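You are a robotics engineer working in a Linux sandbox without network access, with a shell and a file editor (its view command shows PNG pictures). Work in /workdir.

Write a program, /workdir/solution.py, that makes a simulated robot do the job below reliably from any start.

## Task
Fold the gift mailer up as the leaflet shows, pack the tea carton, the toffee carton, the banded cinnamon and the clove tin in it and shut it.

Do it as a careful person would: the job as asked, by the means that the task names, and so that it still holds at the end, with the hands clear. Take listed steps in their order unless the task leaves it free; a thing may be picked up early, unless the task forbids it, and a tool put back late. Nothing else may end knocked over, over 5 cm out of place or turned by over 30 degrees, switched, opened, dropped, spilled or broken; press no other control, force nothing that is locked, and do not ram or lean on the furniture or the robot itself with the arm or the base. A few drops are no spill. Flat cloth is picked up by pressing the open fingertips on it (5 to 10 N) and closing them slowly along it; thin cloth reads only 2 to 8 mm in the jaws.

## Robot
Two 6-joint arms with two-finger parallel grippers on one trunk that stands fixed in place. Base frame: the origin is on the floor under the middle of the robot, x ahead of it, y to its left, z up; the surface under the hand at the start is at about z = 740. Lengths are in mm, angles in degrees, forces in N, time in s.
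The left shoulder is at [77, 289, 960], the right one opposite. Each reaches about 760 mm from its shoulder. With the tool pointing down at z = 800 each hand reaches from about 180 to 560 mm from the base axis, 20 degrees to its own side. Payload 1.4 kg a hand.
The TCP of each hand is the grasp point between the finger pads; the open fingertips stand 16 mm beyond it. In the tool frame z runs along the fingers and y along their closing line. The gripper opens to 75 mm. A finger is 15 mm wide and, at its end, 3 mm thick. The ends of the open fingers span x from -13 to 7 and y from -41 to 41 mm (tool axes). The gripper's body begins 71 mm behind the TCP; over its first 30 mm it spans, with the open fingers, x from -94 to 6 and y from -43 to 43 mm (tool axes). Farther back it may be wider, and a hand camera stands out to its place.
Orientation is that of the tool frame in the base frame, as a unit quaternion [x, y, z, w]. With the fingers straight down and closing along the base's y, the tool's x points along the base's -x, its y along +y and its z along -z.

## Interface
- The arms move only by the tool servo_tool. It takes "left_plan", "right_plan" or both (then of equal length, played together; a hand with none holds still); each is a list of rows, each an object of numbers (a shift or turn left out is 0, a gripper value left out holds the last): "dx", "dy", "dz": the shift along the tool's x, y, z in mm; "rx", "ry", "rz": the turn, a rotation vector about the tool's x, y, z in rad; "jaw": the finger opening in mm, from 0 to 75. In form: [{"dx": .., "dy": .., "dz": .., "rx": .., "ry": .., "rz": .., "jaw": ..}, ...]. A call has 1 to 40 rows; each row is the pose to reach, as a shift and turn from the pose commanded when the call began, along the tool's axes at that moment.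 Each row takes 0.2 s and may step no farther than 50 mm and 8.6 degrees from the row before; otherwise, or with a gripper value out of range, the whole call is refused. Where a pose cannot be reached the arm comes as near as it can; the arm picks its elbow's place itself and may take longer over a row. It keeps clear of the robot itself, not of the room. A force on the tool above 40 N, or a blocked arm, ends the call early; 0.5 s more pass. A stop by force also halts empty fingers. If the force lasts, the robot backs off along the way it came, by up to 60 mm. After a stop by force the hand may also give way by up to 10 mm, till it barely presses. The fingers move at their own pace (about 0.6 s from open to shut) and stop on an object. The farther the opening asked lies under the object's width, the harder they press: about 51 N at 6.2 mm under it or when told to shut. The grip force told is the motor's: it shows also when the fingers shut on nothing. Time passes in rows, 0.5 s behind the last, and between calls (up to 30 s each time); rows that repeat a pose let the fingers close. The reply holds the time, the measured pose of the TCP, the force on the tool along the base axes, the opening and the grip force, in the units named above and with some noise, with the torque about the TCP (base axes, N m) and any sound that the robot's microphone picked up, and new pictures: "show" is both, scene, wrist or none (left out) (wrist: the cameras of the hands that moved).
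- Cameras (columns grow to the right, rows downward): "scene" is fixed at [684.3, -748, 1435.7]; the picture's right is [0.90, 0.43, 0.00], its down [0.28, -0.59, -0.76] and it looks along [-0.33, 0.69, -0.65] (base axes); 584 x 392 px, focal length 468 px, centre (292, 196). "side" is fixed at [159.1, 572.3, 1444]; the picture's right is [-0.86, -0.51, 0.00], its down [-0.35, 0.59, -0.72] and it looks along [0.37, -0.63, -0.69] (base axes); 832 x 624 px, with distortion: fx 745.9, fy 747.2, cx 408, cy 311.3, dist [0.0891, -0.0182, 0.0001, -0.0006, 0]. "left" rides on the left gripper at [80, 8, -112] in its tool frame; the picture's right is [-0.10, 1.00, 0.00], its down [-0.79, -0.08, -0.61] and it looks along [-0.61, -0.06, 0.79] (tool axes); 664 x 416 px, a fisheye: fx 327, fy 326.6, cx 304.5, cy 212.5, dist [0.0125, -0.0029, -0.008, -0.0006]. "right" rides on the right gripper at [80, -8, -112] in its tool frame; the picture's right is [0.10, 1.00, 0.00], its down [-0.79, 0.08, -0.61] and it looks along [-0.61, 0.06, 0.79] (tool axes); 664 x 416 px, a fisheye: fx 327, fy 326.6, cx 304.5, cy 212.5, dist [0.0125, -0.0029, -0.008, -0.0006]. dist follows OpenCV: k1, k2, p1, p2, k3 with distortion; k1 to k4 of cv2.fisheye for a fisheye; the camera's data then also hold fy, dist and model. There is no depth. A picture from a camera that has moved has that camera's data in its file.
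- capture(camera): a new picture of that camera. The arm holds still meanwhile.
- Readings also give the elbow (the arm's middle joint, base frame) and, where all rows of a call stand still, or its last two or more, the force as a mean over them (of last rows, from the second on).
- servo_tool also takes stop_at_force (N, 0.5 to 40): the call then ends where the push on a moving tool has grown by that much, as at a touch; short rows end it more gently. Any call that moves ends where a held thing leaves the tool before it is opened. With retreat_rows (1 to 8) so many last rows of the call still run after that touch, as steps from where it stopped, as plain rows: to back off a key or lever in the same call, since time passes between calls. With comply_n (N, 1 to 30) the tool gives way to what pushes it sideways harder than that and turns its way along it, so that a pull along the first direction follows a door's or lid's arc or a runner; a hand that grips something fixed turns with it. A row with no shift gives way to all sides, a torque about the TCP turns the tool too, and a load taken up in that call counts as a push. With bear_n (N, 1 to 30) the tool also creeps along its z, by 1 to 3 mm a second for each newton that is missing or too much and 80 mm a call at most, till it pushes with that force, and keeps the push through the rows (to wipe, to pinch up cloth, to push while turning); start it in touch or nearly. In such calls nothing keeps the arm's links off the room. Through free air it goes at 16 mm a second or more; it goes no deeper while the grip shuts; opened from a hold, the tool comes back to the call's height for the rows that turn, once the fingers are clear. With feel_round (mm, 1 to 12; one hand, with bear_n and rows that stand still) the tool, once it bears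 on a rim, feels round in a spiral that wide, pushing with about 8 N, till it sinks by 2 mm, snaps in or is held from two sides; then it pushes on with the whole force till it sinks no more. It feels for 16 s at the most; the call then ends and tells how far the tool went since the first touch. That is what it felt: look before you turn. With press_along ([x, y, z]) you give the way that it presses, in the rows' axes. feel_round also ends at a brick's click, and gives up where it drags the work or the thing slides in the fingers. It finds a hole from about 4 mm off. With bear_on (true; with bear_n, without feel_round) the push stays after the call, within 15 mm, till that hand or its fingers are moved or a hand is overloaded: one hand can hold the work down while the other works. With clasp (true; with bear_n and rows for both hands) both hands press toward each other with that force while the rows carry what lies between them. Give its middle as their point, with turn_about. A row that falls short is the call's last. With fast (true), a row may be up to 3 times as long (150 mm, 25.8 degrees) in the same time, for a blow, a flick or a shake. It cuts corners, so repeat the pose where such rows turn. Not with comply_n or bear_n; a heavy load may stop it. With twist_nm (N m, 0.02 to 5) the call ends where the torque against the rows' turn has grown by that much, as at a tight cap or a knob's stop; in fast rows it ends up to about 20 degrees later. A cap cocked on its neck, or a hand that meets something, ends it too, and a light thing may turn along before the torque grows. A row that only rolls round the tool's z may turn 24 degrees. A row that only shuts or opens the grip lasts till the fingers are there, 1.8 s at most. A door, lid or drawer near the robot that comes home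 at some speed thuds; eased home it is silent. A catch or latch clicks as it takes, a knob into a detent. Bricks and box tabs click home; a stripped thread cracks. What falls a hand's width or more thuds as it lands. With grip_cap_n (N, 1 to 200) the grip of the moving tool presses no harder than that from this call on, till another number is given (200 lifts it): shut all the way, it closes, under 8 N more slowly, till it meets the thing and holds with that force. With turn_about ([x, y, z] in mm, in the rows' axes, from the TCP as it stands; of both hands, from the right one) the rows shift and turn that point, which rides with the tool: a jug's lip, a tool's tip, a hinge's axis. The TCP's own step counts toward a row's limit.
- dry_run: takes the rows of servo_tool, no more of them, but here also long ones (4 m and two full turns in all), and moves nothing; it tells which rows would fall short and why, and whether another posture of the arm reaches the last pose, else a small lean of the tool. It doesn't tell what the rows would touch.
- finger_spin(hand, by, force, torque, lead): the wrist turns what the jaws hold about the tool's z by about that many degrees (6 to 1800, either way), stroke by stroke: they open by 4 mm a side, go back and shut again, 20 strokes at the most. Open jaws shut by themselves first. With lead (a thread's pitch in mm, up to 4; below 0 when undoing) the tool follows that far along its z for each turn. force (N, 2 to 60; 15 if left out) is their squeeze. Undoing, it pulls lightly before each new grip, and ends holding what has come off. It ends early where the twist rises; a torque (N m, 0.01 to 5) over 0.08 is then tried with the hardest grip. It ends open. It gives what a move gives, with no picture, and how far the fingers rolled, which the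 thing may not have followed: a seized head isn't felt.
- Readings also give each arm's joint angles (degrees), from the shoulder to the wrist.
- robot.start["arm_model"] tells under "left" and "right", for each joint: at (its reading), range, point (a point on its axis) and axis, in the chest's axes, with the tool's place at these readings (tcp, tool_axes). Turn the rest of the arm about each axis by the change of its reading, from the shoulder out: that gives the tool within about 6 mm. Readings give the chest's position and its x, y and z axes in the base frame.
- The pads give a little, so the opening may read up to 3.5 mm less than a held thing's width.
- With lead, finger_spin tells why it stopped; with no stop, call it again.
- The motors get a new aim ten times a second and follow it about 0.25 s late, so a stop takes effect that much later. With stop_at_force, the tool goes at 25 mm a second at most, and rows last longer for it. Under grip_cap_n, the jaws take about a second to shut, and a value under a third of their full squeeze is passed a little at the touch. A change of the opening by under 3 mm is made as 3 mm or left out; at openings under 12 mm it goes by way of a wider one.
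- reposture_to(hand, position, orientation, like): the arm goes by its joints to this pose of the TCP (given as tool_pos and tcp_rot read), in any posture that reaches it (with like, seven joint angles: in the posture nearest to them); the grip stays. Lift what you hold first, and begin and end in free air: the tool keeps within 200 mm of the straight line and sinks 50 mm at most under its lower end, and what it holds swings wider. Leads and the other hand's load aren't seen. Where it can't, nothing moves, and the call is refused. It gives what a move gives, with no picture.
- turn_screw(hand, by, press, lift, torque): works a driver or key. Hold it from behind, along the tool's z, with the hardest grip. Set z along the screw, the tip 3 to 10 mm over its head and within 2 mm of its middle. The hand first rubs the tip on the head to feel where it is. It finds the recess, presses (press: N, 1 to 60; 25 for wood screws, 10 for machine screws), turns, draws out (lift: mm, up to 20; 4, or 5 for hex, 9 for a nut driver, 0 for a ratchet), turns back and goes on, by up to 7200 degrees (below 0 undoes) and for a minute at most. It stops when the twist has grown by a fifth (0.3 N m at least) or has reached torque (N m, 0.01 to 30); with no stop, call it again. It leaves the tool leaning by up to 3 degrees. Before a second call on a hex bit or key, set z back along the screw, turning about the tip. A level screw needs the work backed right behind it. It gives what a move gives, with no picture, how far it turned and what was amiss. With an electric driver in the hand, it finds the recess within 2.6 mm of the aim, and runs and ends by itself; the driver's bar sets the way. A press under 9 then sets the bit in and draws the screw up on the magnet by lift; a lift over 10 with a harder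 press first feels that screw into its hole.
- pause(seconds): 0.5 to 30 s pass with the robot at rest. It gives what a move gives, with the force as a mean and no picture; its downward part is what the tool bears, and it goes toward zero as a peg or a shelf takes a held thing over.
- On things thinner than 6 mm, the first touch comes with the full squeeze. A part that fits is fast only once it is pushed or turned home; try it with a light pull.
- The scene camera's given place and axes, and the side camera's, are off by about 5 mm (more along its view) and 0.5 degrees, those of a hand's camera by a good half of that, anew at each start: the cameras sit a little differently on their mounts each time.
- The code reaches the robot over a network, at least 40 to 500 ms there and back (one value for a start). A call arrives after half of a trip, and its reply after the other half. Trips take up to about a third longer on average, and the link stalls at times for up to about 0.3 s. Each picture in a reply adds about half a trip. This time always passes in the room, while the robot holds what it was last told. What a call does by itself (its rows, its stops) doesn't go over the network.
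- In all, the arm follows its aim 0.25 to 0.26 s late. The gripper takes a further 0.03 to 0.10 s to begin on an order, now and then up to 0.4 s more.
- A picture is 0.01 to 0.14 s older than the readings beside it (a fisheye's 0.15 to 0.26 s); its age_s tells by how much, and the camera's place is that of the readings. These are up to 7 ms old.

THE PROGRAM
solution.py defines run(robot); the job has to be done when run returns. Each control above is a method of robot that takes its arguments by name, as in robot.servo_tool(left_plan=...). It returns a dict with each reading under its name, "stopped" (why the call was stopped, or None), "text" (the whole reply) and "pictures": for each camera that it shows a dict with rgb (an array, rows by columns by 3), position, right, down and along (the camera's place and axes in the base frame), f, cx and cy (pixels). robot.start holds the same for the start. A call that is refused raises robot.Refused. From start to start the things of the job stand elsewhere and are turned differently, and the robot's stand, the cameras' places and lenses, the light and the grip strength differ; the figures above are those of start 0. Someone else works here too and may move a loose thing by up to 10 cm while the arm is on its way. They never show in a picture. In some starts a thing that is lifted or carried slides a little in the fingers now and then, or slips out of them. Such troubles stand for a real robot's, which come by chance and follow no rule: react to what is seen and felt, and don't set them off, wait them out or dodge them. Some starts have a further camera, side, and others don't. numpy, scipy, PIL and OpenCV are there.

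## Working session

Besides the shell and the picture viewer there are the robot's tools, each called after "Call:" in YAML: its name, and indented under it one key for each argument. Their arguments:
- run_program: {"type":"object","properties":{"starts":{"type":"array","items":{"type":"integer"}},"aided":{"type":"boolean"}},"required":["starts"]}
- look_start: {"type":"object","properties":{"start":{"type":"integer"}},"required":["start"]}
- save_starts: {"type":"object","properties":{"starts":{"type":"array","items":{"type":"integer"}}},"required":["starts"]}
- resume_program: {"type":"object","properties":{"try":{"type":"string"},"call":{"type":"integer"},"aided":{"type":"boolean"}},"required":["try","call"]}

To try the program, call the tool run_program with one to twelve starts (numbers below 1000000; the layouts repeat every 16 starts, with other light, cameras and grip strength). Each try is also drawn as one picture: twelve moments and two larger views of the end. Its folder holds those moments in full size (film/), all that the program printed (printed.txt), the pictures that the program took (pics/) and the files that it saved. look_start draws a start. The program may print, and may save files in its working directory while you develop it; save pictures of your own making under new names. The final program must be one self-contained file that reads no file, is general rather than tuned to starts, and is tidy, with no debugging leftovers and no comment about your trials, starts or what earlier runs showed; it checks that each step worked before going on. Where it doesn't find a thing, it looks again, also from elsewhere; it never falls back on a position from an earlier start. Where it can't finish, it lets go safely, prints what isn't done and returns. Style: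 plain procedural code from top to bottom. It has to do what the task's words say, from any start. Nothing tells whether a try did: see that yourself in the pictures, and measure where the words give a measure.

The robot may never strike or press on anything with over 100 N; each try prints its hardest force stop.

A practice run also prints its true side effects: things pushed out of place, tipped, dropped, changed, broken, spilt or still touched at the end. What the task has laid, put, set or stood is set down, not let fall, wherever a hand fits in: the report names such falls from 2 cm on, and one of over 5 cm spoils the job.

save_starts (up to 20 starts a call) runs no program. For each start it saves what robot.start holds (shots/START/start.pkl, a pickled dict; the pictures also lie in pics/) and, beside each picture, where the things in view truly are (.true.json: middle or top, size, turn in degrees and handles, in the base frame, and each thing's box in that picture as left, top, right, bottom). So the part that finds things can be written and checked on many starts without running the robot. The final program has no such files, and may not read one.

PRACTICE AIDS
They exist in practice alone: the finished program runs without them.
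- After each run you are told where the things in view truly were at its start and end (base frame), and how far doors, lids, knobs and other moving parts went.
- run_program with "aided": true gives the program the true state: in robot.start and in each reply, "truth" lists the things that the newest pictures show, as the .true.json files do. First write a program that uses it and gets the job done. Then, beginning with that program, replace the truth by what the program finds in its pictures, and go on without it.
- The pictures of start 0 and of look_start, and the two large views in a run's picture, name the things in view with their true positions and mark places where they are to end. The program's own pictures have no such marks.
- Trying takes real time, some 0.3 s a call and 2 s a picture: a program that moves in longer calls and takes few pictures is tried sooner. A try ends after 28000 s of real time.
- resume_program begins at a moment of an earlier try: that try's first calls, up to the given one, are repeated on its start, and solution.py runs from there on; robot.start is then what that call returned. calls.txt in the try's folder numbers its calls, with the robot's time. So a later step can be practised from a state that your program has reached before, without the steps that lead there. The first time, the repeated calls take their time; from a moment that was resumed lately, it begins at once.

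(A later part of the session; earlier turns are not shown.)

```bash
cd /workdir; cat parts/30_move.py parts/50_fold.py parts/70_shut.py
```

```text
# ------------------------------------------------------------------ moving
# The joints are soft, so a push is made by commanding each joint as much
# beyond its place as its spring needs to give the torque.

STIFFNESS = np.radians([80, 80, 80, 10, 10, 10.0])
FRICTION = np.array([0.3, 0.85, 0.5, 0.55, 0.35, 0.45]) + BACKLASH
TIP = np.array([-1.5, 0, 16])
NO_FORCE = np.zeros(3)
sounds = set()


class Trouble(Exception):
    """A step could not be done as planned."""


def note_readings(reply):
    sounds.update(re.findall(r"\w+", " ".join(re.findall(r"heard:(.*)", reply["text"]))))
    for hand, arm in arms.items():
        if hand + "_joint angles" in reply:
            arm["read"] = np.delete(np.array(reply[hand + "_joint angles"], float), 2)
        if hand + "_grip_width" in reply:
            arm["width"] = reply[hand + "_grip_width"]


def rest_where_read(hand):
    arm = arms[hand]
    arm.update(sent=arm["read"], planned=arm["read"], way=np.zeros(6), force=NO_FORCE,
               torque=np.zeros(6))


def aim(along, camera_side):
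    """Tool axes with the fingers along one way and the hand's camera toward another."""
    z = unit(along)
    x = unit(camera_side - z * dot(camera_side, z))
    return np.c_[x, np.cross(z, x), z]


def where(hand, point=TIP, which="read"):
    """The place of a point of the tool, and the tool's axes."""
    arm = arms[hand]
    joints = arm[which] - (arm["way"] * BACKLASH if which == "read" else 0)
    position, rot = true_tool(hand, joints, belief["values"])[:2]
    return position + rot @ point, rot


def solve(hand, place, rot, point=TIP):
    """The joint readings that bring a point of the tool to a place, and the room left."""
    goal = position = place - rot @ point
    asked = rot
    for _ in range(3):
        got, got_rot = true_tool(hand, inverse(hand, position, asked)[0], belief["values"])[:2]
        position, asked = position + goal - got, rot @ got_rot.T @ asked
    return inverse(hand, position, asked)


def reach(hand, place, rot, point=TIP):
    """The joints for a pose; at the end of the arm's range the fingers point a little outward."""
    axis = unit(np.cross(place - forward(hand, JOINT_ZERO)[2][0], Z))
    for pitch in range(0, 31, 2):
        joints, room = solve(hand, place, turn(axis, pitch) @ rot, point)
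        if room > 3:
            return joints
    raise Trouble(f"the {hand} hand cannot reach {np.round(place)}")


def command(hand, joints, force=NO_FORCE, point=TIP):
    """What to send so that the arm rests at these joints and pushes with this force."""
    arm = arms[hand]
    position, rot, pivots, axes = forward(hand, joints)
    torque = np.cross(axes, position + rot @ point - pivots) @ force / 1000
    way = np.clip(arm["way"] + (joints - arm["planned"]) / 0.1, -1, 1)
    arm.update(planned=joints, way=way, force=force, torque=torque)
    return np.clip(joints + way * FRICTION + torque / STIFFNESS, JOINT_LOW + 0.5, JOINT_HIGH - 0.5)


def path(hand, *stops, point=TIP, step=25):
    """Commands for straight moves through stops of (place, axes) or (place, axes, force)."""
    legs = []
    place, rot = where(hand, point, "planned")
    force = arms[hand]["force"]
    for stop in stops:
        goal, goal_rot, goal_force = (*stop, NO_FORCE)[:3]
        swing = Rotation.from_matrix(goal_rot @ rot.T).as_rotvec()
        count = 1 + int(max(np.linalg.norm(goal - place) / step, np.linalg.norm(swing) / 0.09,
                            np.linalg.norm(goal_force - force) / 2.5))
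        for part in np.arange(1, count + 1) / count:
            joints = reach(hand, place + (goal - place) * part,
                           Rotation.from_rotvec(swing * part).as_matrix() @ rot, point)
            legs.append((joints, force + (goal_force - force) * part))
        place, rot, force = goal, goal_rot, goal_force
    return [command(hand, joints, force, point) for joints, force in legs]


def swing_path(hand, joints):
    """Commands that take the arm by its joints to another posture."""
    start = arms[hand]["planned"]
    count = 1 + int(np.abs(joints - start).max() / 6)
    return [command(hand, start + (joints - start) * part)
            for part in np.arange(1, count + 1) / count]


def gap(hand, start, end):
    """The shift and turn between two commands, along the tool's axes at the first."""
    (a, a_rot), (b, b_rot) = forward(hand, start)[:2], forward(hand, end)[:2]
    return np.r_[a_rot.T @ (b - a), Rotation.from_matrix(a_rot.T @ b_rot).as_rotvec()]


def short_rows(plans):
    """The hands' commands side by side, with rows put in between where a step is too long."""
    rows = [{hand: arms[hand]["sent"] for hand in plans}]
    for number in range(max(len(plan) for plan in plans.values())):
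        last = rows[-1]
        row = {hand: plan[min(number, len(plan) - 1)] for hand, plan in plans.items()}
        gaps = np.array([gap(hand, last[hand], row[hand]) for hand in plans])
        parts = 1 + int(max(np.linalg.norm(gaps[:, :3], axis=1).max() / 42,
                            np.linalg.norm(gaps[:, 3:], axis=1).max() / 0.135))
        rows += [{hand: last[hand] + (row[hand] - last[hand]) * (part + 1) / parts
                  for hand in plans} for part in range(parts)]
    return rows[1:]


def send(robot, plans, jaws=None, settle=1, patience=4, **options):
    """Play the hands' commands together.

    Card that yields between the fingers reads as a thing lost from them. That stop slackens
    both arms, so they take up their commands again, as many times as patience allows.
    """
    moving, rows = list(plans), short_rows(plans)
    rows += rows[-1:] * settle
    for hand, jaw in (jaws or {}).items():
        arms[hand]["jaw"] = jaw
    while rows:
        calls = {hand + "_plan": [
            dict(zip(("dx", "dy", "dz", "rx", "ry", "rz"),
                     gap(hand, arms[hand]["sent"], row[hand]).tolist()), jaw=float(arms[hand]["jaw"]))
            for row in rows[:40]] for hand in rows[0]}
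        reply = robot.servo_tool(**calls, **options)
        note_readings(reply)
        stop = re.search(r"row (\d+) \((\w+) hand\)(.*left the tool)?", reply["stopped"] or "")
        if stop and patience and (stop[3] or stop[2] not in moving):
            patience -= 1
            rest = rows[min(int(stop[1]), 40, len(rows)) - 1:]
            plans = {hand: [row.get(hand, arm["sent"]) for row in rest] for hand, arm in arms.items()}
            for hand, arm in arms.items():
                arm["sent"] = arm["read"]
                plans[hand][:1] = np.linspace(arm["read"], plans[hand][0], 6)[1:]
            rows = short_rows(plans)
        elif reply["stopped"] or "short" in reply["text"]:
            for hand in arms if reply["stopped"] else rows[0]:
                rest_where_read(hand)
            raise Trouble(f"a move ended early ({reply['stopped'] or 'out of reach'})")
        else:
            for hand, joints in rows[:40][-1].items():
                arms[hand]["sent"] = joints
            rows = rows[40:]


def move(robot, hand, *stops, point=TIP, step=25, jaw=None, **options):
    jaws = None if jaw is None else {hand: jaw}
    send(robot, {hand: path(hand, *stops, point=point, step=step)}, jaws, **options)


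def follow(robot, hand, stops, point=TIP, most=8):
    """Go through stops of (place, axes, force, opening), making up for each lag by more force."""
    extra = NO_FORCE
    for place, rot, force, jaw in stops:
        move(robot, hand, (place, rot, force + extra), point=point, step=12, jaw=jaw)
        position, rot, pivots, axes = forward(hand, arms[hand]["read"])
        lever = np.cross(axes, position + rot @ point - pivots)
        give = lever.T @ (lever / STIFFNESS[:, None]) * np.radians(1) / 1000
        extra = extra + 0.7 * np.linalg.solve(give, place - where(hand, point)[0])
        extra *= min(1, most / np.linalg.norm(extra))


def set_jaws(robot, hand, jaw, cap=200):
    send(robot, {hand: [arms[hand]["sent"]] * 5}, {hand: jaw}, grip_cap_n=cap)
    return arms[hand]["width"]


def at(x, y, z):
    """A place in the mailer's axes, z counted from the table."""
    return np.r_[belief["values"][:2], TABLE] + toward(x, y, z)


def toward(x, y, z):
    return turn(Z, belief["values"][2]) @ (x, y, z)


def on(panel, point, angles=None):
    """Where a point of the flat blank is now, or would be with some creases at other angles."""
    values = belief["values"].copy()
    for crease, angle in (angles or {}).items():
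        values[CREASE[crease]] = angle
    rots, shifts = panel_frames(values)
    return rots[NAMES.index(panel)] @ point + shifts[NAMES.index(panel)]


def tool(along, camera_side):
    """Tool axes from two ways in the mailer's axes."""
    return aim(toward(*along), toward(*camera_side))


def fingertip(rot, way, jaw):
    """The tip, in the tool's axes, of the finger that stands farther along a way."""
    return TIP + Y * np.sign(rot[:, 1] @ way) * (jaw / 2 + 1.2)


def photograph(robot, name):
    reply = robot.capture(camera=name)
    note_readings(reply)
    return take_view(name, reply["pictures"][name])


def look(robot, *names, reaches=(20, 12, 6, 4, 3, 3)):
    views = [photograph(robot, name) for name in names]
    for name in set(names) & set(SIDE):
        assume(PLAY[name], 0, JOINT_PLAY)
    fit_views(views, reaches)
    return views


# ----------------------------------------------------------------- folding

DWELL = 10


def hold_down(robot, hand, place, rot, force, jaw):
    move(robot, hand, (place + 60 * Z, rot), (place + 12 * Z, rot), jaw=jaw, step=35)
    move(robot, hand, (place, rot), (place, rot, -force * Z), step=8)


def lift_off(robot, hand, height=60, jaw=None):
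    place, rot = where(hand, which="planned")
    move(robot, hand, (place, rot), (place + height * Z, rot), jaw=jaw)


def peel(robot, hand, panel, edge, rot, angle, squeeze, bear, gap):
    """Raise a flat panel: one finger bears behind its crease, the other rolls its edge up."""
    out = toward(*PANELS[panel][1])
    hinge = np.cross(out, Z)
    rot = turn(hinge, -2) @ rot
    move(robot, hand, (on(panel, edge) - (37.5 - gap) * out + 25 * Z, rot), jaw=75, step=35, settle=2)
    look(robot, hand)
    place = on(panel, edge) - (37.5 - gap) * out
    move(robot, hand, (place, rot), (place, rot, -12 * Z), step=10)
    point = fingertip(rot, -out, 75)
    place, rot = where(hand, point)
    press = -bear * Z
    move(robot, hand, (place, rot, press), (place, turn(hinge, -1) @ rot, press), point=point)
    width = set_jaws(robot, hand, 50, cap=squeeze)
    point = fingertip(rot, -out, width)
    place, rot = where(hand, point)
    stops = [(place, turn(hinge, part) @ rot, press) for part in np.linspace(0, angle, 16)]
    move(robot, hand, *stops, point=point)
    place, rot = stops[-1][:2]
    set_jaws(robot, hand, 75)
    move(robot, hand, (place, rot), (place + 15 * Z + 5 * out, rot), (place + 70 * Z, turn(hinge, -angle) @ rot),
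         point=point)
    return width


def against(crease, panel, spot, angle, rot, moment):
    """A stop that holds a crease at an angle by a spot of a panel, against a moment in N mm."""
    place = on(panel, spot, {crease: angle})
    way = on(panel, spot, {crease: angle + 1}) - place
    return place, rot, way * np.radians(moment) / dot(way, way)


def steps(first, last, step=9):
    return np.linspace(first, last, 2 + int(abs(last - first) / step))


def rest_after(angle):
    """Where a crease springs back to from its farthest fold."""
    return 0.55 * angle - 4


def fold_front(robot):
    """Grip the front wall, tip the base up by it to crease the back wall, then overfold it."""
    hold_down(robot, "left", at(83, 60, CARD), tool((-0.05, -0.4, -1), (0, 1, 0)), 14, 0)

    def grip(angle, tip=0):
        hinge, axis = at(56.5, 0, CARD / 2), toward(0, 1, 0)
        place = on("front", (-91, -40, 0), {"front": angle})
        return (hinge + turn(axis, tip) @ (place - hinge),
                turn(axis, angle + tip - 90) @ tool((0, 0.8, -1), (0, -1, 0)))

    place, rot = grip(60)
    move(robot, "right", (place + toward(-22, 0, 50), rot), (place + toward(-22, 0, 0), rot),
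         (place, rot), jaw=75, step=15)
    width = set_jaws(robot, "right", 0, cap=30)
    tips = [grip(60 - 0.45 * tip, tip) for tip in np.linspace(0, 75, 11)]
    move(robot, "right", *tips, *tips[:4:-1])
    lift_off(robot, "left", 130)
    move(robot, "right", *tips[4::-1])
    hold_down(robot, "left", at(36, 60, CARD), tool((0.03, -0.55, -1), (0, 1, 0)), 17, 0)
    doubt(PLACE, (8, 8, 3))
    assume(CREASE["front"], 57, 5)
    assume(CREASE["back"], 23, 6)
    look(robot, "left", "right")
    move(robot, "right", *[(*grip(angle), -3 * Z) for angle in steps(60, 128, 7)], grip(128))
    rot = grip(128)[1]
    set_jaws(robot, "right", 20)
    point = fingertip(rot, toward(-1, 0, 0), 20)

    def stop(angle, moment):
        return against("front", "front", (-103, -40, -3), angle, rot, moment)

    place = stop(146, 0)[0]
    move(robot, "right", stop(126, 240), stop(136, 280), (place, rot, toward(3, 0, -8)),
         (place, rot, toward(5.5, 0, -18)), point=point, step=5)
    robot.pause(seconds=DWELL)
    peek(robot,'right','front max')
    move(robot, "right", *[stop(angle, 0) for angle in steps(142, 125)], point=point, step=12)
    stops = [(stop(angle, 0)[0], grip(angle)[1]) for angle in steps(120, 80)]
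    move(robot, "right", *stops, point=point, jaw=35)
    lift_off(robot, "right", 70)
    return width


def between(value, table):
    """Read off a table of {value: point} by straight lines."""
    return np.array([np.interp(value, list(table), column) for column in zip(*table.values())])


def fold_back(robot):
    """Sweep the lid up from behind: first with the base held, then on with a side wall held."""
    def stop(angle, moment):
        along = between(angle, {20: (0.5, 0.75, -0.45), 45: (0.25, 0.88, -0.4),
                                75: (-0.1, 0.95, -0.28), 100: (-0.2, 0.85, -0.45),
                                135: (0, 0.75, -0.65)})
        spot = between(angle, {20: (250, -88, -7), 70: (242, -85, -7), 85: (205, -85, -9),
                               110: (136, -85, -13), 146: (131, -85, -15)})
        return against("back", "back", spot, angle, tool(along, (-1, 0, 0)), moment)

    point, start = TIP - 27 * Z, belief["values"][CREASE["back"]] - 4
    place, rot, _ = stop(start, 0)
    move(robot, "right", (at(30, -200, 130), rot), (place - 60 * rot[:, 2] + toward(-20, -30, 15), rot),
         (place - 45 * rot[:, 2], rot), (place, rot), point=point, jaw=0)
    move(robot, "right", *[stop(angle, 220) for angle in steps(start, 70)], point=point, step=15)
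    robot.pause(seconds=3)
    move(robot, "right", *[stop(angle, 0) for angle in steps(65, 30)], point=point)
    lift_off(robot, "left", 90)
    hold_down(robot, "left", at(0, 205, CARD), tool((0, -0.7, -1), (0, 1, 0)), 20, 75)
    move(robot, "right", *[stop(angle, 220) for angle in steps(30, 105, 5)], point=point, step=15)
    place, rot, _ = stop(146, 0)
    move(robot, "right", *[stop(angle, 220) for angle in steps(105, 146, 3)],
         (place, rot, toward(-4.5, 0, -13.5)), point=point, step=15)
    robot.pause(seconds=DWELL)
    peek(robot, "scene",'back max')
    place, rot, _ = stop(72, 0)
    move(robot, "right", *[stop(angle, 0) for angle in steps(142, 72, 6)],
         (place + toward(-10, -70, 10), stop(30, 0)[1]), point=point)
    return stop


def hold_side(robot, hand):
    """Bear on a side that lies flat; two fingertips, set apart, also keep it from turning."""
    side = SIDE[hand]
    hold_down(robot, hand, at(-4, 153 * side, CARD), tool((0, -0.5 * side, -1), (0, side, 0)), 18, 45)


def hold_front(robot, hand):
    """Grip the front wall, set it upright and bear down on it."""
    side = SIDE[hand]
    rot = tool((0, -0.7 * side, -1), (0, side, 0))
    place = at(-56.5, 48 * side, 43)
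    move(robot, hand, (place + toward(-5, 60 * side, 85), rot), (place + toward(-4, 0, 0), rot),
         jaw=45, step=30)
    width = set_jaws(robot, hand, 0, cap=35)
    move(robot, hand, (place, rot), (place, rot, -13 * Z))
    return width


def withdraw(robot, hand, jaw=None):
    """Take a hand up and out to its own side, where its camera sees the mailer."""
    side = SIDE[hand]
    place, rot = where(hand, which="planned")
    if jaw:
        set_jaws(robot, hand, jaw)
    move(robot, hand, (place, rot), (place + 10 * Z - 80 * rot[:, 2], rot),
         (at(-25, 190 * side, 150), tool((0.2, -0.35 * side, -1), (-0.5, side, 0))), step=35)


def ear_tool(hand, wall, angle):
    poses = {"front": {0: (0.45, -0.58, -0.8, -0.3, 1, 0), 90: (0.15, -0.7, -0.7, -0.25, 1, 0),
                       150: (0.05, -0.65, -0.72, -0.15, 1, 0)},
             "back": {10: (-0.1, -0.75, -0.65, -1, 0, 0), 50: (0.3, -0.72, -0.65, -1, 0, 0),
                      90: (0.8, -0.65, -0.65, -1, 0, 0), 150: (1, -0.6, -0.68, -1, 0, 0)}}[wall]
    return tool(*between(angle, poses).reshape(2, 3) * (1, SIDE[hand], 1))


def fold_ear(robot, hand, wall):
    """Push an ear round, low down so that its wall stays put, and hold it there to set."""
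    side, ear, end = SIDE[hand], f"{hand} {wall} ear", 1 if wall == "back" else -1

    def stop(angle, moment):
        return against(ear, ear, (79 * end, 136 * side, -5), angle, ear_tool(hand, wall, angle),
                       moment)

    start = belief["values"][CREASE[ear]]
    place, rot, _ = stop(start - 32, 0)
    move(robot, hand, (place + toward(0, 75 * side, 75), rot),
         (place + toward(0, 20 * side, 15), rot), jaw=0, step=35)
    move(robot, hand, (place, rot), *[stop(angle, 65) for angle in steps(start, 152, 8)], step=10)
    robot.pause(seconds=DWELL)

    rot = stop(120, 0)[1]
    stops = [(stop(angle, 0)[0], rot) for angle in steps(135, 80, 15)]
    move(robot, hand, *stops, (stops[-1][0] + toward(-10, 65 * side, 60), rot))


def stand_lid_up(robot, hand):
    """Push the back wall upright by the tuck flap; its crease's friction then keeps it there."""
    side = SIDE[hand]
    rot = tool((0.15, -0.8 * side, -0.6), (-1, 0, 0))

    def stop(angle, moment):
        return against("back", "back", (262, 68 * side, -9), angle, rot, moment)

    start = belief["values"][CREASE["back"]] - 7
    place = stop(start, 0)[0]
    move(robot, hand, (at(20, 175 * side, 250), rot), (place - 75 * rot[:, 2], rot), (place, rot),
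         jaw=0, step=35)
    move(robot, hand, *[stop(angle, 90) for angle in steps(start, 93, 3)], step=12)
    place = stop(83, 0)[0]
    move(robot, hand, (place, rot), (place - 75 * rot[:, 2], rot), (at(0, 175 * side, 250), rot))


def side_tool(hand, lean, pitch=0.55):
    """Fingers that close across a side wall, leaning out from the mailer by so many degrees."""
    return turn(toward(SIDE[hand], 0, 0), -lean) @ tool((pitch, 0, -1), (-1, 0, 0))


def roll_side(robot, hand):
    """Lift a side upright and roll its end over the ears.

    The upper finger draws away from the creases as it pushes, so that both of them bend.
    """
    side, corner = SIDE[hand], np.array([4, 0, 16])

    def stop(outer, top, inner, lever, force, lean=55, jaw=56):
        angles = {f"{hand} outer": outer, f"{hand} top": top, f"{hand} inner": inner}
        place = on(f"{hand} inner", (0, (173 + lever) * side, -2), angles)
        way, rot = np.radians(outer + top + inner + 65), side_tool(hand, lean)
        return (place + rot[:, 1] * np.sign(rot[:, 1] @ toward(0, side, 0)) * jaw / 2, rot,
                force * toward(0, side * np.cos(way), np.sin(way)), jaw)

    rot = side_tool(hand, 55)
    move(robot, hand, (at(0, 255 * side, 90), rot), (at(0, 250 * side, 22), rot), point=corner,
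         jaw=0, step=35)
    lifts = [stop(outer, 4, 31, 40 - 0.38 * outer, 1, jaw=0)[:3] for outer in steps(0, 58, 15)]
    move(robot, hand, (at(0, 245 * side, 5), rot), (at(0, 215 * side, 5), rot), *lifts,
         point=corner, step=10)
    for jaw in (20, 40, 56):
        move(robot, hand, stop(58, 4, 31, 17, 0.6, jaw=jaw)[:3], point=corner, jaw=jaw, settle=0)
    follow(robot, hand, [
        stop(75, 4, 33, 16, 1.2), stop(90, 6, 38, 16, 2.5), stop(90, 12, 48, 18, 4, 52),
        stop(90, 25, 50, 21, 4, 45), stop(90, 42, 50, 24, 3.7, 36), stop(90, 60, 50, 28, 3.3, 25),
        stop(88, 76, 50, 33, 3, 12), stop(86, 84, 54, 40, 2.7, 3, 50)], corner)
    move(robot, hand, (at(5, 85 * side, 20), side_tool(hand, 0), -2 * Z), point=corner, jaw=38)


def seat_tabs(robot, hand):
    """Squeeze a rolled side shut, and press its tabs into their slots with the palm."""
    side, palm, rot = SIDE[hand], np.array([5, 0, -71]), side_tool(hand, 0, 1.1)
    place, inward = at(-32, 99 * side, 71), toward(0, -side, 0)
    move(robot, hand, (place + 12 * inward, rot, -Z), point=palm, jaw=33, step=12)
    sounds.clear()
    for force in (14, 18, 22):
        move(robot, hand, (place, rot, inward), point=palm, jaw=0, grip_cap_n=21 + force, settle=7)
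        move(robot, hand, (place, rot, inward - force * Z), point=palm)
        set_jaws(robot, hand, 9)
        set_jaws(robot, hand, 14)
        if "click" in sounds:
            break
    move(robot, hand, (place, rot), (place + 30 * Z, side_tool(hand, 0)), point=palm, jaw=25)
    return "click" in sounds


# ---------------------------------------------------------------- shutting

def fold_wing(robot, hand, angle=160):
    """Draw a wing round with one finger, then squeeze it against the lid to set."""
    side, wing = SIDE[hand], hand + " wing"
    rot = tool((0, -side, -0.36), (0, 0, -1))
    point = fingertip(rot, toward(-1, 0, 0), 56)

    def stop(angle, moment):
        return against(wing, wing, (176, 131 * side, -3), angle, rot, moment)

    start = belief["values"][CREASE[wing]]
    place = stop(start - 28, 0)[0]
    outside = at(0, 200 * side, 0) - at(0, 0, 0) - toward(0, side, 0) * dot(place - at(0, 0, 0), toward(0, side, 0))
    move(robot, hand, (place + outside + 30 * Z, rot), (place, rot), point=point, jaw=56, step=35)
    move(robot, hand, *[stop(part, 90) for part in steps(start, 125, 8)], point=point, step=10)
    peek(robot,'scene','125')
    jaw = 3 + 38 * np.tan(np.radians(180 - angle))
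    middle = on("lid", (176, 55 * side, jaw / 2 - CARD / 2))
    move(robot, hand, (middle, rot), jaw=jaw, grip_cap_n=200, settle=3)
    robot.pause(seconds=DWELL)
    peek(robot,'scene','max')
    move(robot, hand, (stop(135, 0)[0], rot), point=fingertip(rot, toward(-1, 0, 0), 36), jaw=36)
    move(robot, hand, *[stop(part, 0) for part in steps(125, 85, 10)],
         (stop(85, 0)[0] + toward(0, 80 * side, 30), rot), point=point, jaw=56)


def fold_tuck(robot):
    """Grip the tuck flap and crease it, no farther than needed: its spring keeps the lid shut."""
    def grip(angle):
        return (on("tuck", (262, -50, 0), {"tuck": angle}),
                turn(toward(0, -1, 0), angle) @ tool((0, 0.6, -1), (0, -1, 0)))

    place, rot = grip(0)
    move(robot, "right", (at(0, -190, 290), rot), (place - 65 * rot[:, 2], rot), (place, rot), jaw=50,
         step=30)
    width = set_jaws(robot, "right", 0, cap=30)
    move(robot, "right", *[grip(angle) for angle in steps(0, 72, 6)])
    peek(robot,'scene','72')
    rot = grip(72)[1]
    point = fingertip(rot, Z, 32)

    def stop(angle, moment):
        place, _, force = against("tuck", "tuck", (265, -50, -3), angle, rot, moment)
        return place, rot, force + toward(moment / 150, 0, 0), 32

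    follow(robot, "right", [stop(angle, 180) for angle in (74, 88, 102, 116)], point)
    peek(robot,'scene','116')
    move(robot, "right", *[stop(angle, 0)[:2] for angle in steps(105, 62)], point=point)
    place = stop(62, 0)[0]
    move(robot, "right", (place - 60 * grip(62)[1][:, 2], rot), point=point, jaw=45)
    return width


def shut_lid(robot):
    """Cradle the tuck flap's crease between the fingertips, lead the flap in and press the lid home."""
    def stop(lid, tuck, slack):
        near = on("tuck", (265, -15, -3), {"lid": lid, "tuck": tuck})
        span = on("lid", (200, -15, -3), {"lid": lid}) - near
        pitch = max(span[2] / dot(span, toward(1, 0, 0)), 0.1)
        rot, jaw = tool((pitch, 0.1, -1), (0, -1, 0)), min(np.linalg.norm(span) - 3 + slack, 75)
        force = min(230 / dot(at(56.5, 0, 0) - near, toward(1, 0, 0)), 4.5)
        return near - rot @ (fingertip(rot, -span, jaw) - TIP), rot, -force * Z, jaw

    place, rot, _, jaw = stop(0, 55, 30)
    move(robot, "right", (at(-30, -60, 270), rot), (place + 50 * Z, rot), (place, rot), jaw=jaw, step=30)
    for st in [stop(3, 85, 30), stop(10, 103, 28), stop(22, 105, 20), stop(34, 108, 8),
                           stop(43, 114, 0), stop(51, 116, 0), stop(59, 116, 0), stop(67, 114, 0)]:
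        follow(robot, "right",[st]);peek(robot,'scene')
    rot = tool((0.12, 0.1, -1), (0, -1, 0))
    point = fingertip(rot, toward(1, 0, 0), 50)
    stops = [(on("lid", (200, -15, -2), {"lid": lid}), rot, -3 * Z) for lid in (68, 75, 82, 90)]
    move(robot, "right", *stops, point=point, jaw=50, step=10)
    peek(robot,'scene','90')
    move(robot, "right", (stops[-1][0], rot, -12 * Z), point=point, settle=3)
    peek(robot,'scene','pressed')
    lift_off(robot, "right", 70)
```

```bash
cd /workdir; cat D.py F.py /tmp/t7.py solution.py
```

```text
# dev harness: wraps the robot, logs, checks clearances, saves state
import glob,pickle,signal,time,os
for _f in sorted(glob.glob('/workdir/parts/[0-8]*.py')):exec(compile(open(_f).read(),_f,'exec'))
from scipy.ndimage import distance_transform_edt
from scipy.spatial import cKDTree
np.set_printoptions(precision=1,suppress=True,linewidth=200)
LOG=open('log.txt','w');T={};N={'calls':0,'pics':0,'clock':0}
def say(*a):print(*a,file=LOG,flush=True)
ALIAS={'front':'front wall','back':'back wall','tuck':'tuck flap','outer':'outer wall','top':'wall top','inner':'inner wall','wing':'lid wing'}
def tname(n):return 'gift mailer '+' '.join(n.split()[:-1]+[ALIAS.get(n.split()[-1],n.split()[-1])])
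def short(n):return n if ' ' not in n else ''.join(w[0] for w in n.split())
def truth(est=False):
    if 'gift mailer' not in T:return 'est '+str(belief['values'][:3])+' '.join(f"{short(n)}={belief['values'][i]:.0f}" for n,i in CREASE.items() if abs(belief['values'][i])>1.5)
    m=T['gift mailer'];v=belief['values']
    s=f"[{m['centre'][0]:.0f} {m['centre'][1]:.0f} {wrap(m['yaw']+90):.0f}"+(f" t{m['tilt']}" if m['tilt'] else '')+']'+(str(v[:3]) if est else '')
    b=T.get(tname('back'))
    for n in('left back ear','right back ear'):
        t=T.get(tname(n))
        if t and t['n']==N['calls'] and not(b and b['n']==N['calls']) and t['centre'][2]>745:
            p=turn(Z,-wrap(m['yaw']+90))@(np.array(t['centre'])-m['centre']);o=(np.sin(np.radians(t['now']))*26);c=np.array([56.5-p[0],p[2]])
            b=T[tname('back')]=dict(n=N['calls'],now=wrap(180-np.degrees(np.arctan2(c[1],c[0])+np.arctan2(o,30.5))))
    for n,i in CREASE.items():
        t=T.get(tname(n))
        if t and (abs(t['now'])>1.5 or est and abs(v[i])>1.5):s+=f" {short(n)}={t['now']:.0f}"+('' if t['n']==N['calls'] else '?')+(f"/{v[i]:.0f}" if est else '')
    return s
def local(p):return turn(Z,-belief['values'][2])@(p-at(0,0,0))
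def push(h,pt=TIP):
    a=arms[h];p,R,ps,ax=forward(h,a['read']);J=np.cross(ax,p+R@pt-ps)/1000;w=1/(FRICTION*STIFFNESS)
    return turn(Z,-belief['values'][2])@np.linalg.lstsq(J*w[:,None],(a['sent']-a['read']-.7*a['way']*FRICTION)*STIFFNESS*w,rcond=None)[0]
def rep(tag,h=None,pt=TIP):
    say(tag,*([h[0],local(where(h,pt)[0]),'F',push(h,pt),'w',arms[h]['width']] if h else []),truth())
DIST=[distance_transform_edt(BLANK[::2,::2]!=k).astype(np.float32) for k in range(len(NAMES))]
def cloud(h,q,jaw):
    P=[]
    for d in np.arange(0,88,7.):
        x0=np.interp(d,[0,56,66,87],[-8,-55,-85,-94]);t=np.interp(d,[0,25,76,87],[2.5,5,24,5])
        for x in np.linspace(x0,6,int((6-x0)/10)+2):
            P+=[(x,s*(jaw/2+y),16-d,0,d>20) for s in(1,-1) for y in(0,t)]
    P+=[(x,y,z,0,2) for x in np.linspace(-94,6,9) for y in np.linspace(-43,43,8) for z in(-71,-101)]
    P+=[(-44,0,z,33,2) for z in(-110,-130,-150,-170)]+[(90,8*SIDE[h],-122,22,3)]+[(x,0,-135,7,3) for x in(0,20,40,60)]+[(x,y,-106,4,2) for x in(-60,-44,-28) for y in(-47,47)]
    P=np.array(P,float);p,R,ps,ax,_=true_tool(h,q,belief['values']);W=np.c_[p+P[:,:3]@R.T,P[:,3:]]
    for a,b,r in((5,3,36),(3,2,32)):W=np.r_[W,[np.r_[ps[a]+(ps[b]-ps[a])*t,r,4] for t in np.linspace(0,1,5 if a==5 else 9)]]
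    f=unit(np.cross(ax[3],ps[4]-ps[3]))*SIDE[h]*-1*(1 if h=='right' else -1)
    f=f*np.sign(f@forward(h,np.r_[q[:4],90,0])[1][:,0])*-1
    for t in(45,65,85):
        for a in range(0,360,45):W=np.r_[W,[np.r_[ps[4]+f*t+26*(np.cos(a/57.3)*ax[3]+np.sin(a/57.3)*np.cross(f,ax[3])),5,5]]]
    return W
PART=['tip','finger','body','cam','arm','motor']
def clearance(h,q,jaw,values=None):
    W=cloud(h,q,jaw);W=W[W[:,4]>0];rots,sh=panel_frames(belief['values'] if values is None else values);out=[]
    for k,n in enumerate(NAMES):
        f=(W[:,:3]-sh[k])@rots[k];c=np.clip(np.round(f[:,:2]+300),0,599).astype(int)
        d=np.hypot(DIST[k][c[:,1],c[:,0]],f[:,2])-W[:,3]-1.4;i=d.argmin();out.append((d[i],PART[int(W[i,4])],n))
    d=W[:,2]-W[:,3]-TABLE;i=d.argmin();out.append((d[i],PART[int(W[i,4])],'table'))
    d=np.hypot(np.maximum(W[:,0]-130,0),np.maximum(np.abs(W[:,2]-878)-15,0))-W[:,3];i=d.argmin();out.append((d[i],PART[int(W[i,4])],'plate'))
    return out
def apart(ql,qr):
    a,b=cloud('left',ql,arms['left']['jaw']),cloud('right',qr,arms['right']['jaw'])
    return (np.linalg.norm(a[:,None,:3]-b[None,:,:3],axis=2)-a[:,None,3]-b[None,:,3]).min()
class Wrap:
    def __init__(s,r):s.r=r;s.start=r.start;s.Refused=r.Refused;s.note(r.start)
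    def note(s,r):
        N['clock']=r.get('clock',N['clock'])
        for t in r.get('truth',[]):T[t['name']]=dict(t,n=N['calls'])
        return r
    def __getattr__(s,k):
        def f(**kw):
            r=getattr(s.r,k)(**kw);N['calls']+=1
            big={h[0]:(r[h+'_force'],np.round(arms[h]['force']).tolist()) for h in SIDE if h+'_force' in r and np.linalg.norm(r[h+'_force'])>N.get('big',32)}
            if big:say('      force',k[:5],big)
            if 'left the tool' in (r['stopped'] or ''):say('   (lost)')
            elif r['stopped'] or 'short' in r['text']:say('!!',k,r['stopped'],' | '.join(l for l in r['text'].split('\n') if not l.startswith(('left_','right_','chest','clock')))[:500])
            for l in r['text'].split('\n'):
                if 'sound' in l or 'click' in l or 'heard' in l:say('   ~~',l[:200])
            if r['stopped'] and 'left the tool' not in r['stopped']:
                for h in SIDE:
                    if h+'_joint angles' in r:
                        q=np.delete(np.array(r[h+'_joint angles'],float),2);p,R=true_tool(h,q,belief['values'])[:2];say('   at',h,local(p+R@TIP),'q',q,'F',r[h+'_force'],[(round(c[0]),)+c[1:] for c in sorted(clearance(h,q,arms[h]['width']))[:3]])
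            return s.note(r)
        return f
def begin(robot,state=None,limit=900):
    signal.alarm(limit)
    if state:
        st=pickle.load(open(state if state[0]=='/' else glob.glob(f'/workdir/runs/{state}.pkl')[0],'rb'))
        arms.update(st[0]);belief.update(st[1]);T.update(st[2]);N.update(st[3])
        if len(st)>4 and 'room' in globals():room.update(st[4])
    robot=Wrap(robot)
    if not state:
        start_belief()
        for h in SIDE:arms[h]=dict(jaw=75.)
        note_readings(robot.start)
        for h in SIDE:rest_where_read(h)
    return robot
def save(name):
    pickle.dump((arms,belief,T,N,globals().get('room',{})),open(name+'.pkl','wb'));say('SAVED',name,'call',N['calls'],'t',N['clock'],truth(True))
def overlay(view,reach=3):
    v=belief['values'];cam=true_camera(view,v);im=(255*(view['rgb'][...,::-1]/255.)**.8).astype(np.uint8).copy()
    pn,p,a,fr=visible_edges(v,cam[0])
    for q in project(view,cam,p):cv2.circle(im,tuple(np.int32(q*4+.5)),2,(0,0,255),-1,shift=2)
    pn,p,a,ms,ns,sc=match_edges(view,v,reach)
    for q,m in zip(project(view,cam,p),ms*sc):cv2.circle(im,tuple(np.int32(q*4+.5)),3,(0,255,0) if abs(m)<1.2 else (0,255,255),-1,shift=2)
    return im
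_fit=fit_views
def fit_views(views,*a,**k):
    st=pickle.dumps((belief,arms,T));r=_fit(views,*a,**k)
    for v in views:
        if 'id' not in v:
            N['pics']+=1;v['id']=N['pics']
            pickle.dump(({k:w for k,w in v.items() if k not in('hue','light','card','table')},st),open(f"v{v['id']:03d}.pk",'wb'))
        cv2.imwrite(f"o{v['id']:03d}_{v['name']}.jpg",overlay(v))
    say('  fit',[f"{v['id']}{v['name'][:2]}" for v in views],r[0],round(r[1],2),truth(True));return r
def from_truth():
    m=T['gift mailer'];assume(PLACE,[*m['centre'][:2],wrap(m['yaw']+90)],np.array([3,3,1]))

_move=move
def move(robot,hand,*a,**k):
    _move(robot,hand,*a,**k)
    if N.get('verbose',1):rep('   mv '+str(local(a[-1][0])),hand,k.get('point',TIP))
def jd(h):
    a=arms[h];say('      dq',h[0],np.round(a['sent']-a['read']-.7*a['way']*FRICTION,2),'tau',np.round(100*(a['sent']-a['read']-.7*a['way']*FRICTION)*STIFFNESS),'q',a['read'])

def peek(robot,cam,tag=''):
    v=photograph(robot,cam);rep(tag,cam if cam in SIDE else None);return v
def tell(*names):
    for n,i in CREASE.items():
        t=T.get(tname(n))
        if t and t['n']>=N['calls']-3 and (not names or n in names or short(n) in names):assume(i,t['now'],2.)

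def dbg(robot,h,tag,out):
    if not N.get('dbg'):return
    photograph(robot,h);R=where(h)[1]
    say(tag,'in',local(where(h,fingertip(h,R,-out))[0]),'out',local(where(h,fingertip(h,R,out))[0]),'w',arms[h]['width'],'F',push(h),truth())
# offline kinematic stand-in for the robot: logs reach and clearances
import sys,os;sys.path.insert(0,'/workdir');os.chdir('/tmp')
import D
from D import *
D.LOG=sys.stdout
REC=[];N['verbose']=0
_cmd=D.command
def command(hand,joints,force=NO_FORCE,point=TIP):
    c=_cmd(hand,joints,force,point);PL[c.tobytes()]=joints;return c
PL={};D.command=command
def send(robot,plans,jaws=None,settle=1,**o):
    n=max(map(len,plans.values()))
    for i in range(n):
        for h,p in plans.items():
            a=arms[h];c=p[min(i,len(p)-1)];a['sent']=c;a['read']=PL.get(c.tobytes(),a['read']);a['jaw']=(jaws or {}).get(h,a['jaw']);a['width']=a['jaw'] if 'grip_cap_n' not in o or o['grip_cap_n']>100 else robot.width(h,a['jaw'])
        for h in plans:
            q=arms[h]['read'];r=np.minimum(q-JOINT_LOW,JOINT_HIGH-q);rs=np.minimum(arms[h]['sent']-JOINT_LOW,JOINT_HIGH-arms[h]['sent'])
            REC.append((h,r.min(),r.argmin()+1,robot.clear and clearance(h,q,arms[h]['width'])[:-1]+[clearance(h,arms[h]['sent'],75)[-1]],robot.clear and min(apart(arms['left']['read'],arms['right']['read']),apart(arms['left']['sent'],arms['right']['sent']))))
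    robot.rows+=n+settle;robot.calls+=1
D.send=send
def look(robot,*names,**k):robot.pics+=len(names);return []
D.look=look;D.photograph=lambda *a:None
class Fake:
    def __init__(s,x,y,yaw,clear=True,**cr):
        s.rows=s.calls=s.pics=0;s.clear=clear;start_belief();belief['values'][:3]=x,y,yaw;REC.clear()
        for n,a in cr.items():
            for k in CREASE:
                if short(k)==n:belief['values'][CREASE[k]]=a
        for h,g in SIDE.items():
            q=inverse(h,np.array([300,280*g,950.]),TOOL_DOWN)[0];arms[h]=dict(jaw=75.,width=75.,read=q);rest_where_read(h)
    def width(s,h,j):return 66 if j==50 else max(j,2.5)
def report(tag,skip=(),lim=12):
    for h in SIDE:
        R=[r for r in REC if r[0]==h]
        if not R:continue
        m=min(R,key=lambda r:r[1]);s=f'{tag} {h[0]} n={len(R)} room {m[1]:.0f}(J{m[2]})'
        if R[0][3]:
            s+=f' apart {min(r[4] for r in R):.0f}'
            for k in range(len(R[0][3])):
                i=min(range(len(R)),key=lambda i:R[i][3][k][0]);d,p,n=R[i][3][k]
                if d<(45 if n=='plate' else lim) and short(n) not in skip:s+=f' | {short(n)} {p} {d:.0f}@{i}'
        print(s)
    REC.clear()

def cr(**k):
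    for n,a in k.items():
        for c in CREASE:
            if short(c)==n:belief['values'][CREASE[c]]=a

D.rep=lambda *a:None
def near(h,stop,pt=TIP,jaw=0,n=4):
    q=solve(h,*stop[:2],pt)[0];return ' '.join(f'{short(c[2])}:{c[1]}{c[0]:.0f}' for c in sorted(clearance(h,q,jaw))[:n])

D.peek=lambda *a:None
Fake.pause=lambda s,seconds:None
def rate(h,place,rot,pt=TIP,jaw=0,skip=(),values=None,other=True,cap=25):
    q,room=solve(h,place,rot,pt)
    if room<4:return -99,'room'
    c=[(d-(25 if n=="plate" else 0),p,n) for d,p,n in clearance(h,q,jaw,values) if short(n) not in skip and not(n=="table" and p=="finger" and d>5)]
    c.append((room*2,'room','room'))
    if other:
        o=arms[OTHER[h]]['read'];j=arms[h]['jaw'];arms[h]['jaw']=jaw;c.append((apart(*((q,o) if h=='left' else (o,q)))-10,'arm','arm'));arms[h]['jaw']=j
    m=min(c);return m[0],f'{short(m[2])}:{m[1]}'
def scan(h,place,alongs,cams,n=5,**k):
    R=[(*rate(h,place,tool(a,c),**k),a,c) for a in alongs for c in cams]
    for r in sorted(R,key=lambda r:-r[0])[:n]:print('   ',round(r[0]),r[1],np.round(r[2],2).tolist(),np.round(r[3],2).tolist())
def vals(**k):
    v=belief['values'].copy()
    for n,a in k.items():
        for c in CREASE:
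            if short(c)==n:v[CREASE[c]]=a
    return v
import sys;sys.path.insert(0,'/workdir')
from F import *
D.follow=lambda robot,hand,stops,point=TIP:[D.move(robot,hand,s[:3],point=point,jaw=s[3],step=12) for s in stops]
box=dict(front=90,back=89,lfe=90,rfe=90,lbe=90,rbe=90,li=90,lt=90,lo=90,ri=90,rt=90,ro=90)
for x,yaw in ((380,-4),(400,5)):
  r=Fake(x,0,yaw,**box)
  withdraw(r,'left');withdraw(r,'right');REC.clear()
  for h in SIDE:
    hold_front(r,OTHER[h]);REC.clear();fold_wing(r,h);report('wing',skip=(h[0]+'w',),lim=15);cr(**{h[0]+'w':95});withdraw(r,h);report('wd',lim=15)
    if h=='left':withdraw(r,'right',45);REC.clear()
  fold_tuck(r);report('tuck',skip=('tuck',),lim=15);cr(tuck=65);withdraw(r,'left',45);report('wd',lim=15)
  shut_lid(r);report('shut',skip=('tuck','lid','lw','rw'),lim=15)
import sys; sys.path.insert(0,'/workdir')
from D import *
def run(robot):
    robot=begin(robot,'052_start4/f',limit=900);N['verbose']=0
    try:
        for h in ('right','left'):
            o=OTHER[h]
            if h=='left':
                withdraw(robot,h,45);doubt(PLACE,(2,2,1));look(robot,h,o);hold_front(robot,o);doubt(PLACE,(2,2,1));look(robot,h)
            roll_side(robot,h);rep(('seat',seat_tabs(robot,h)),h);withdraw(robot,h)
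            for c in('outer','top','inner'):assume(CREASE[f'{h} {c}'],90,.5)
            for c in('front ear','back ear'):assume(CREASE[f'{h} {c}'],90,.5)
            assume(CREASE['front'],90,1);assume(CREASE['back'],89,1.5)
            save(h[0])
        withdraw(robot,'right',45);doubt(PLACE,(2,2,1));look(robot,'left','right');save('box')
    except Trouble as e:say('TROUBLE',e)
```

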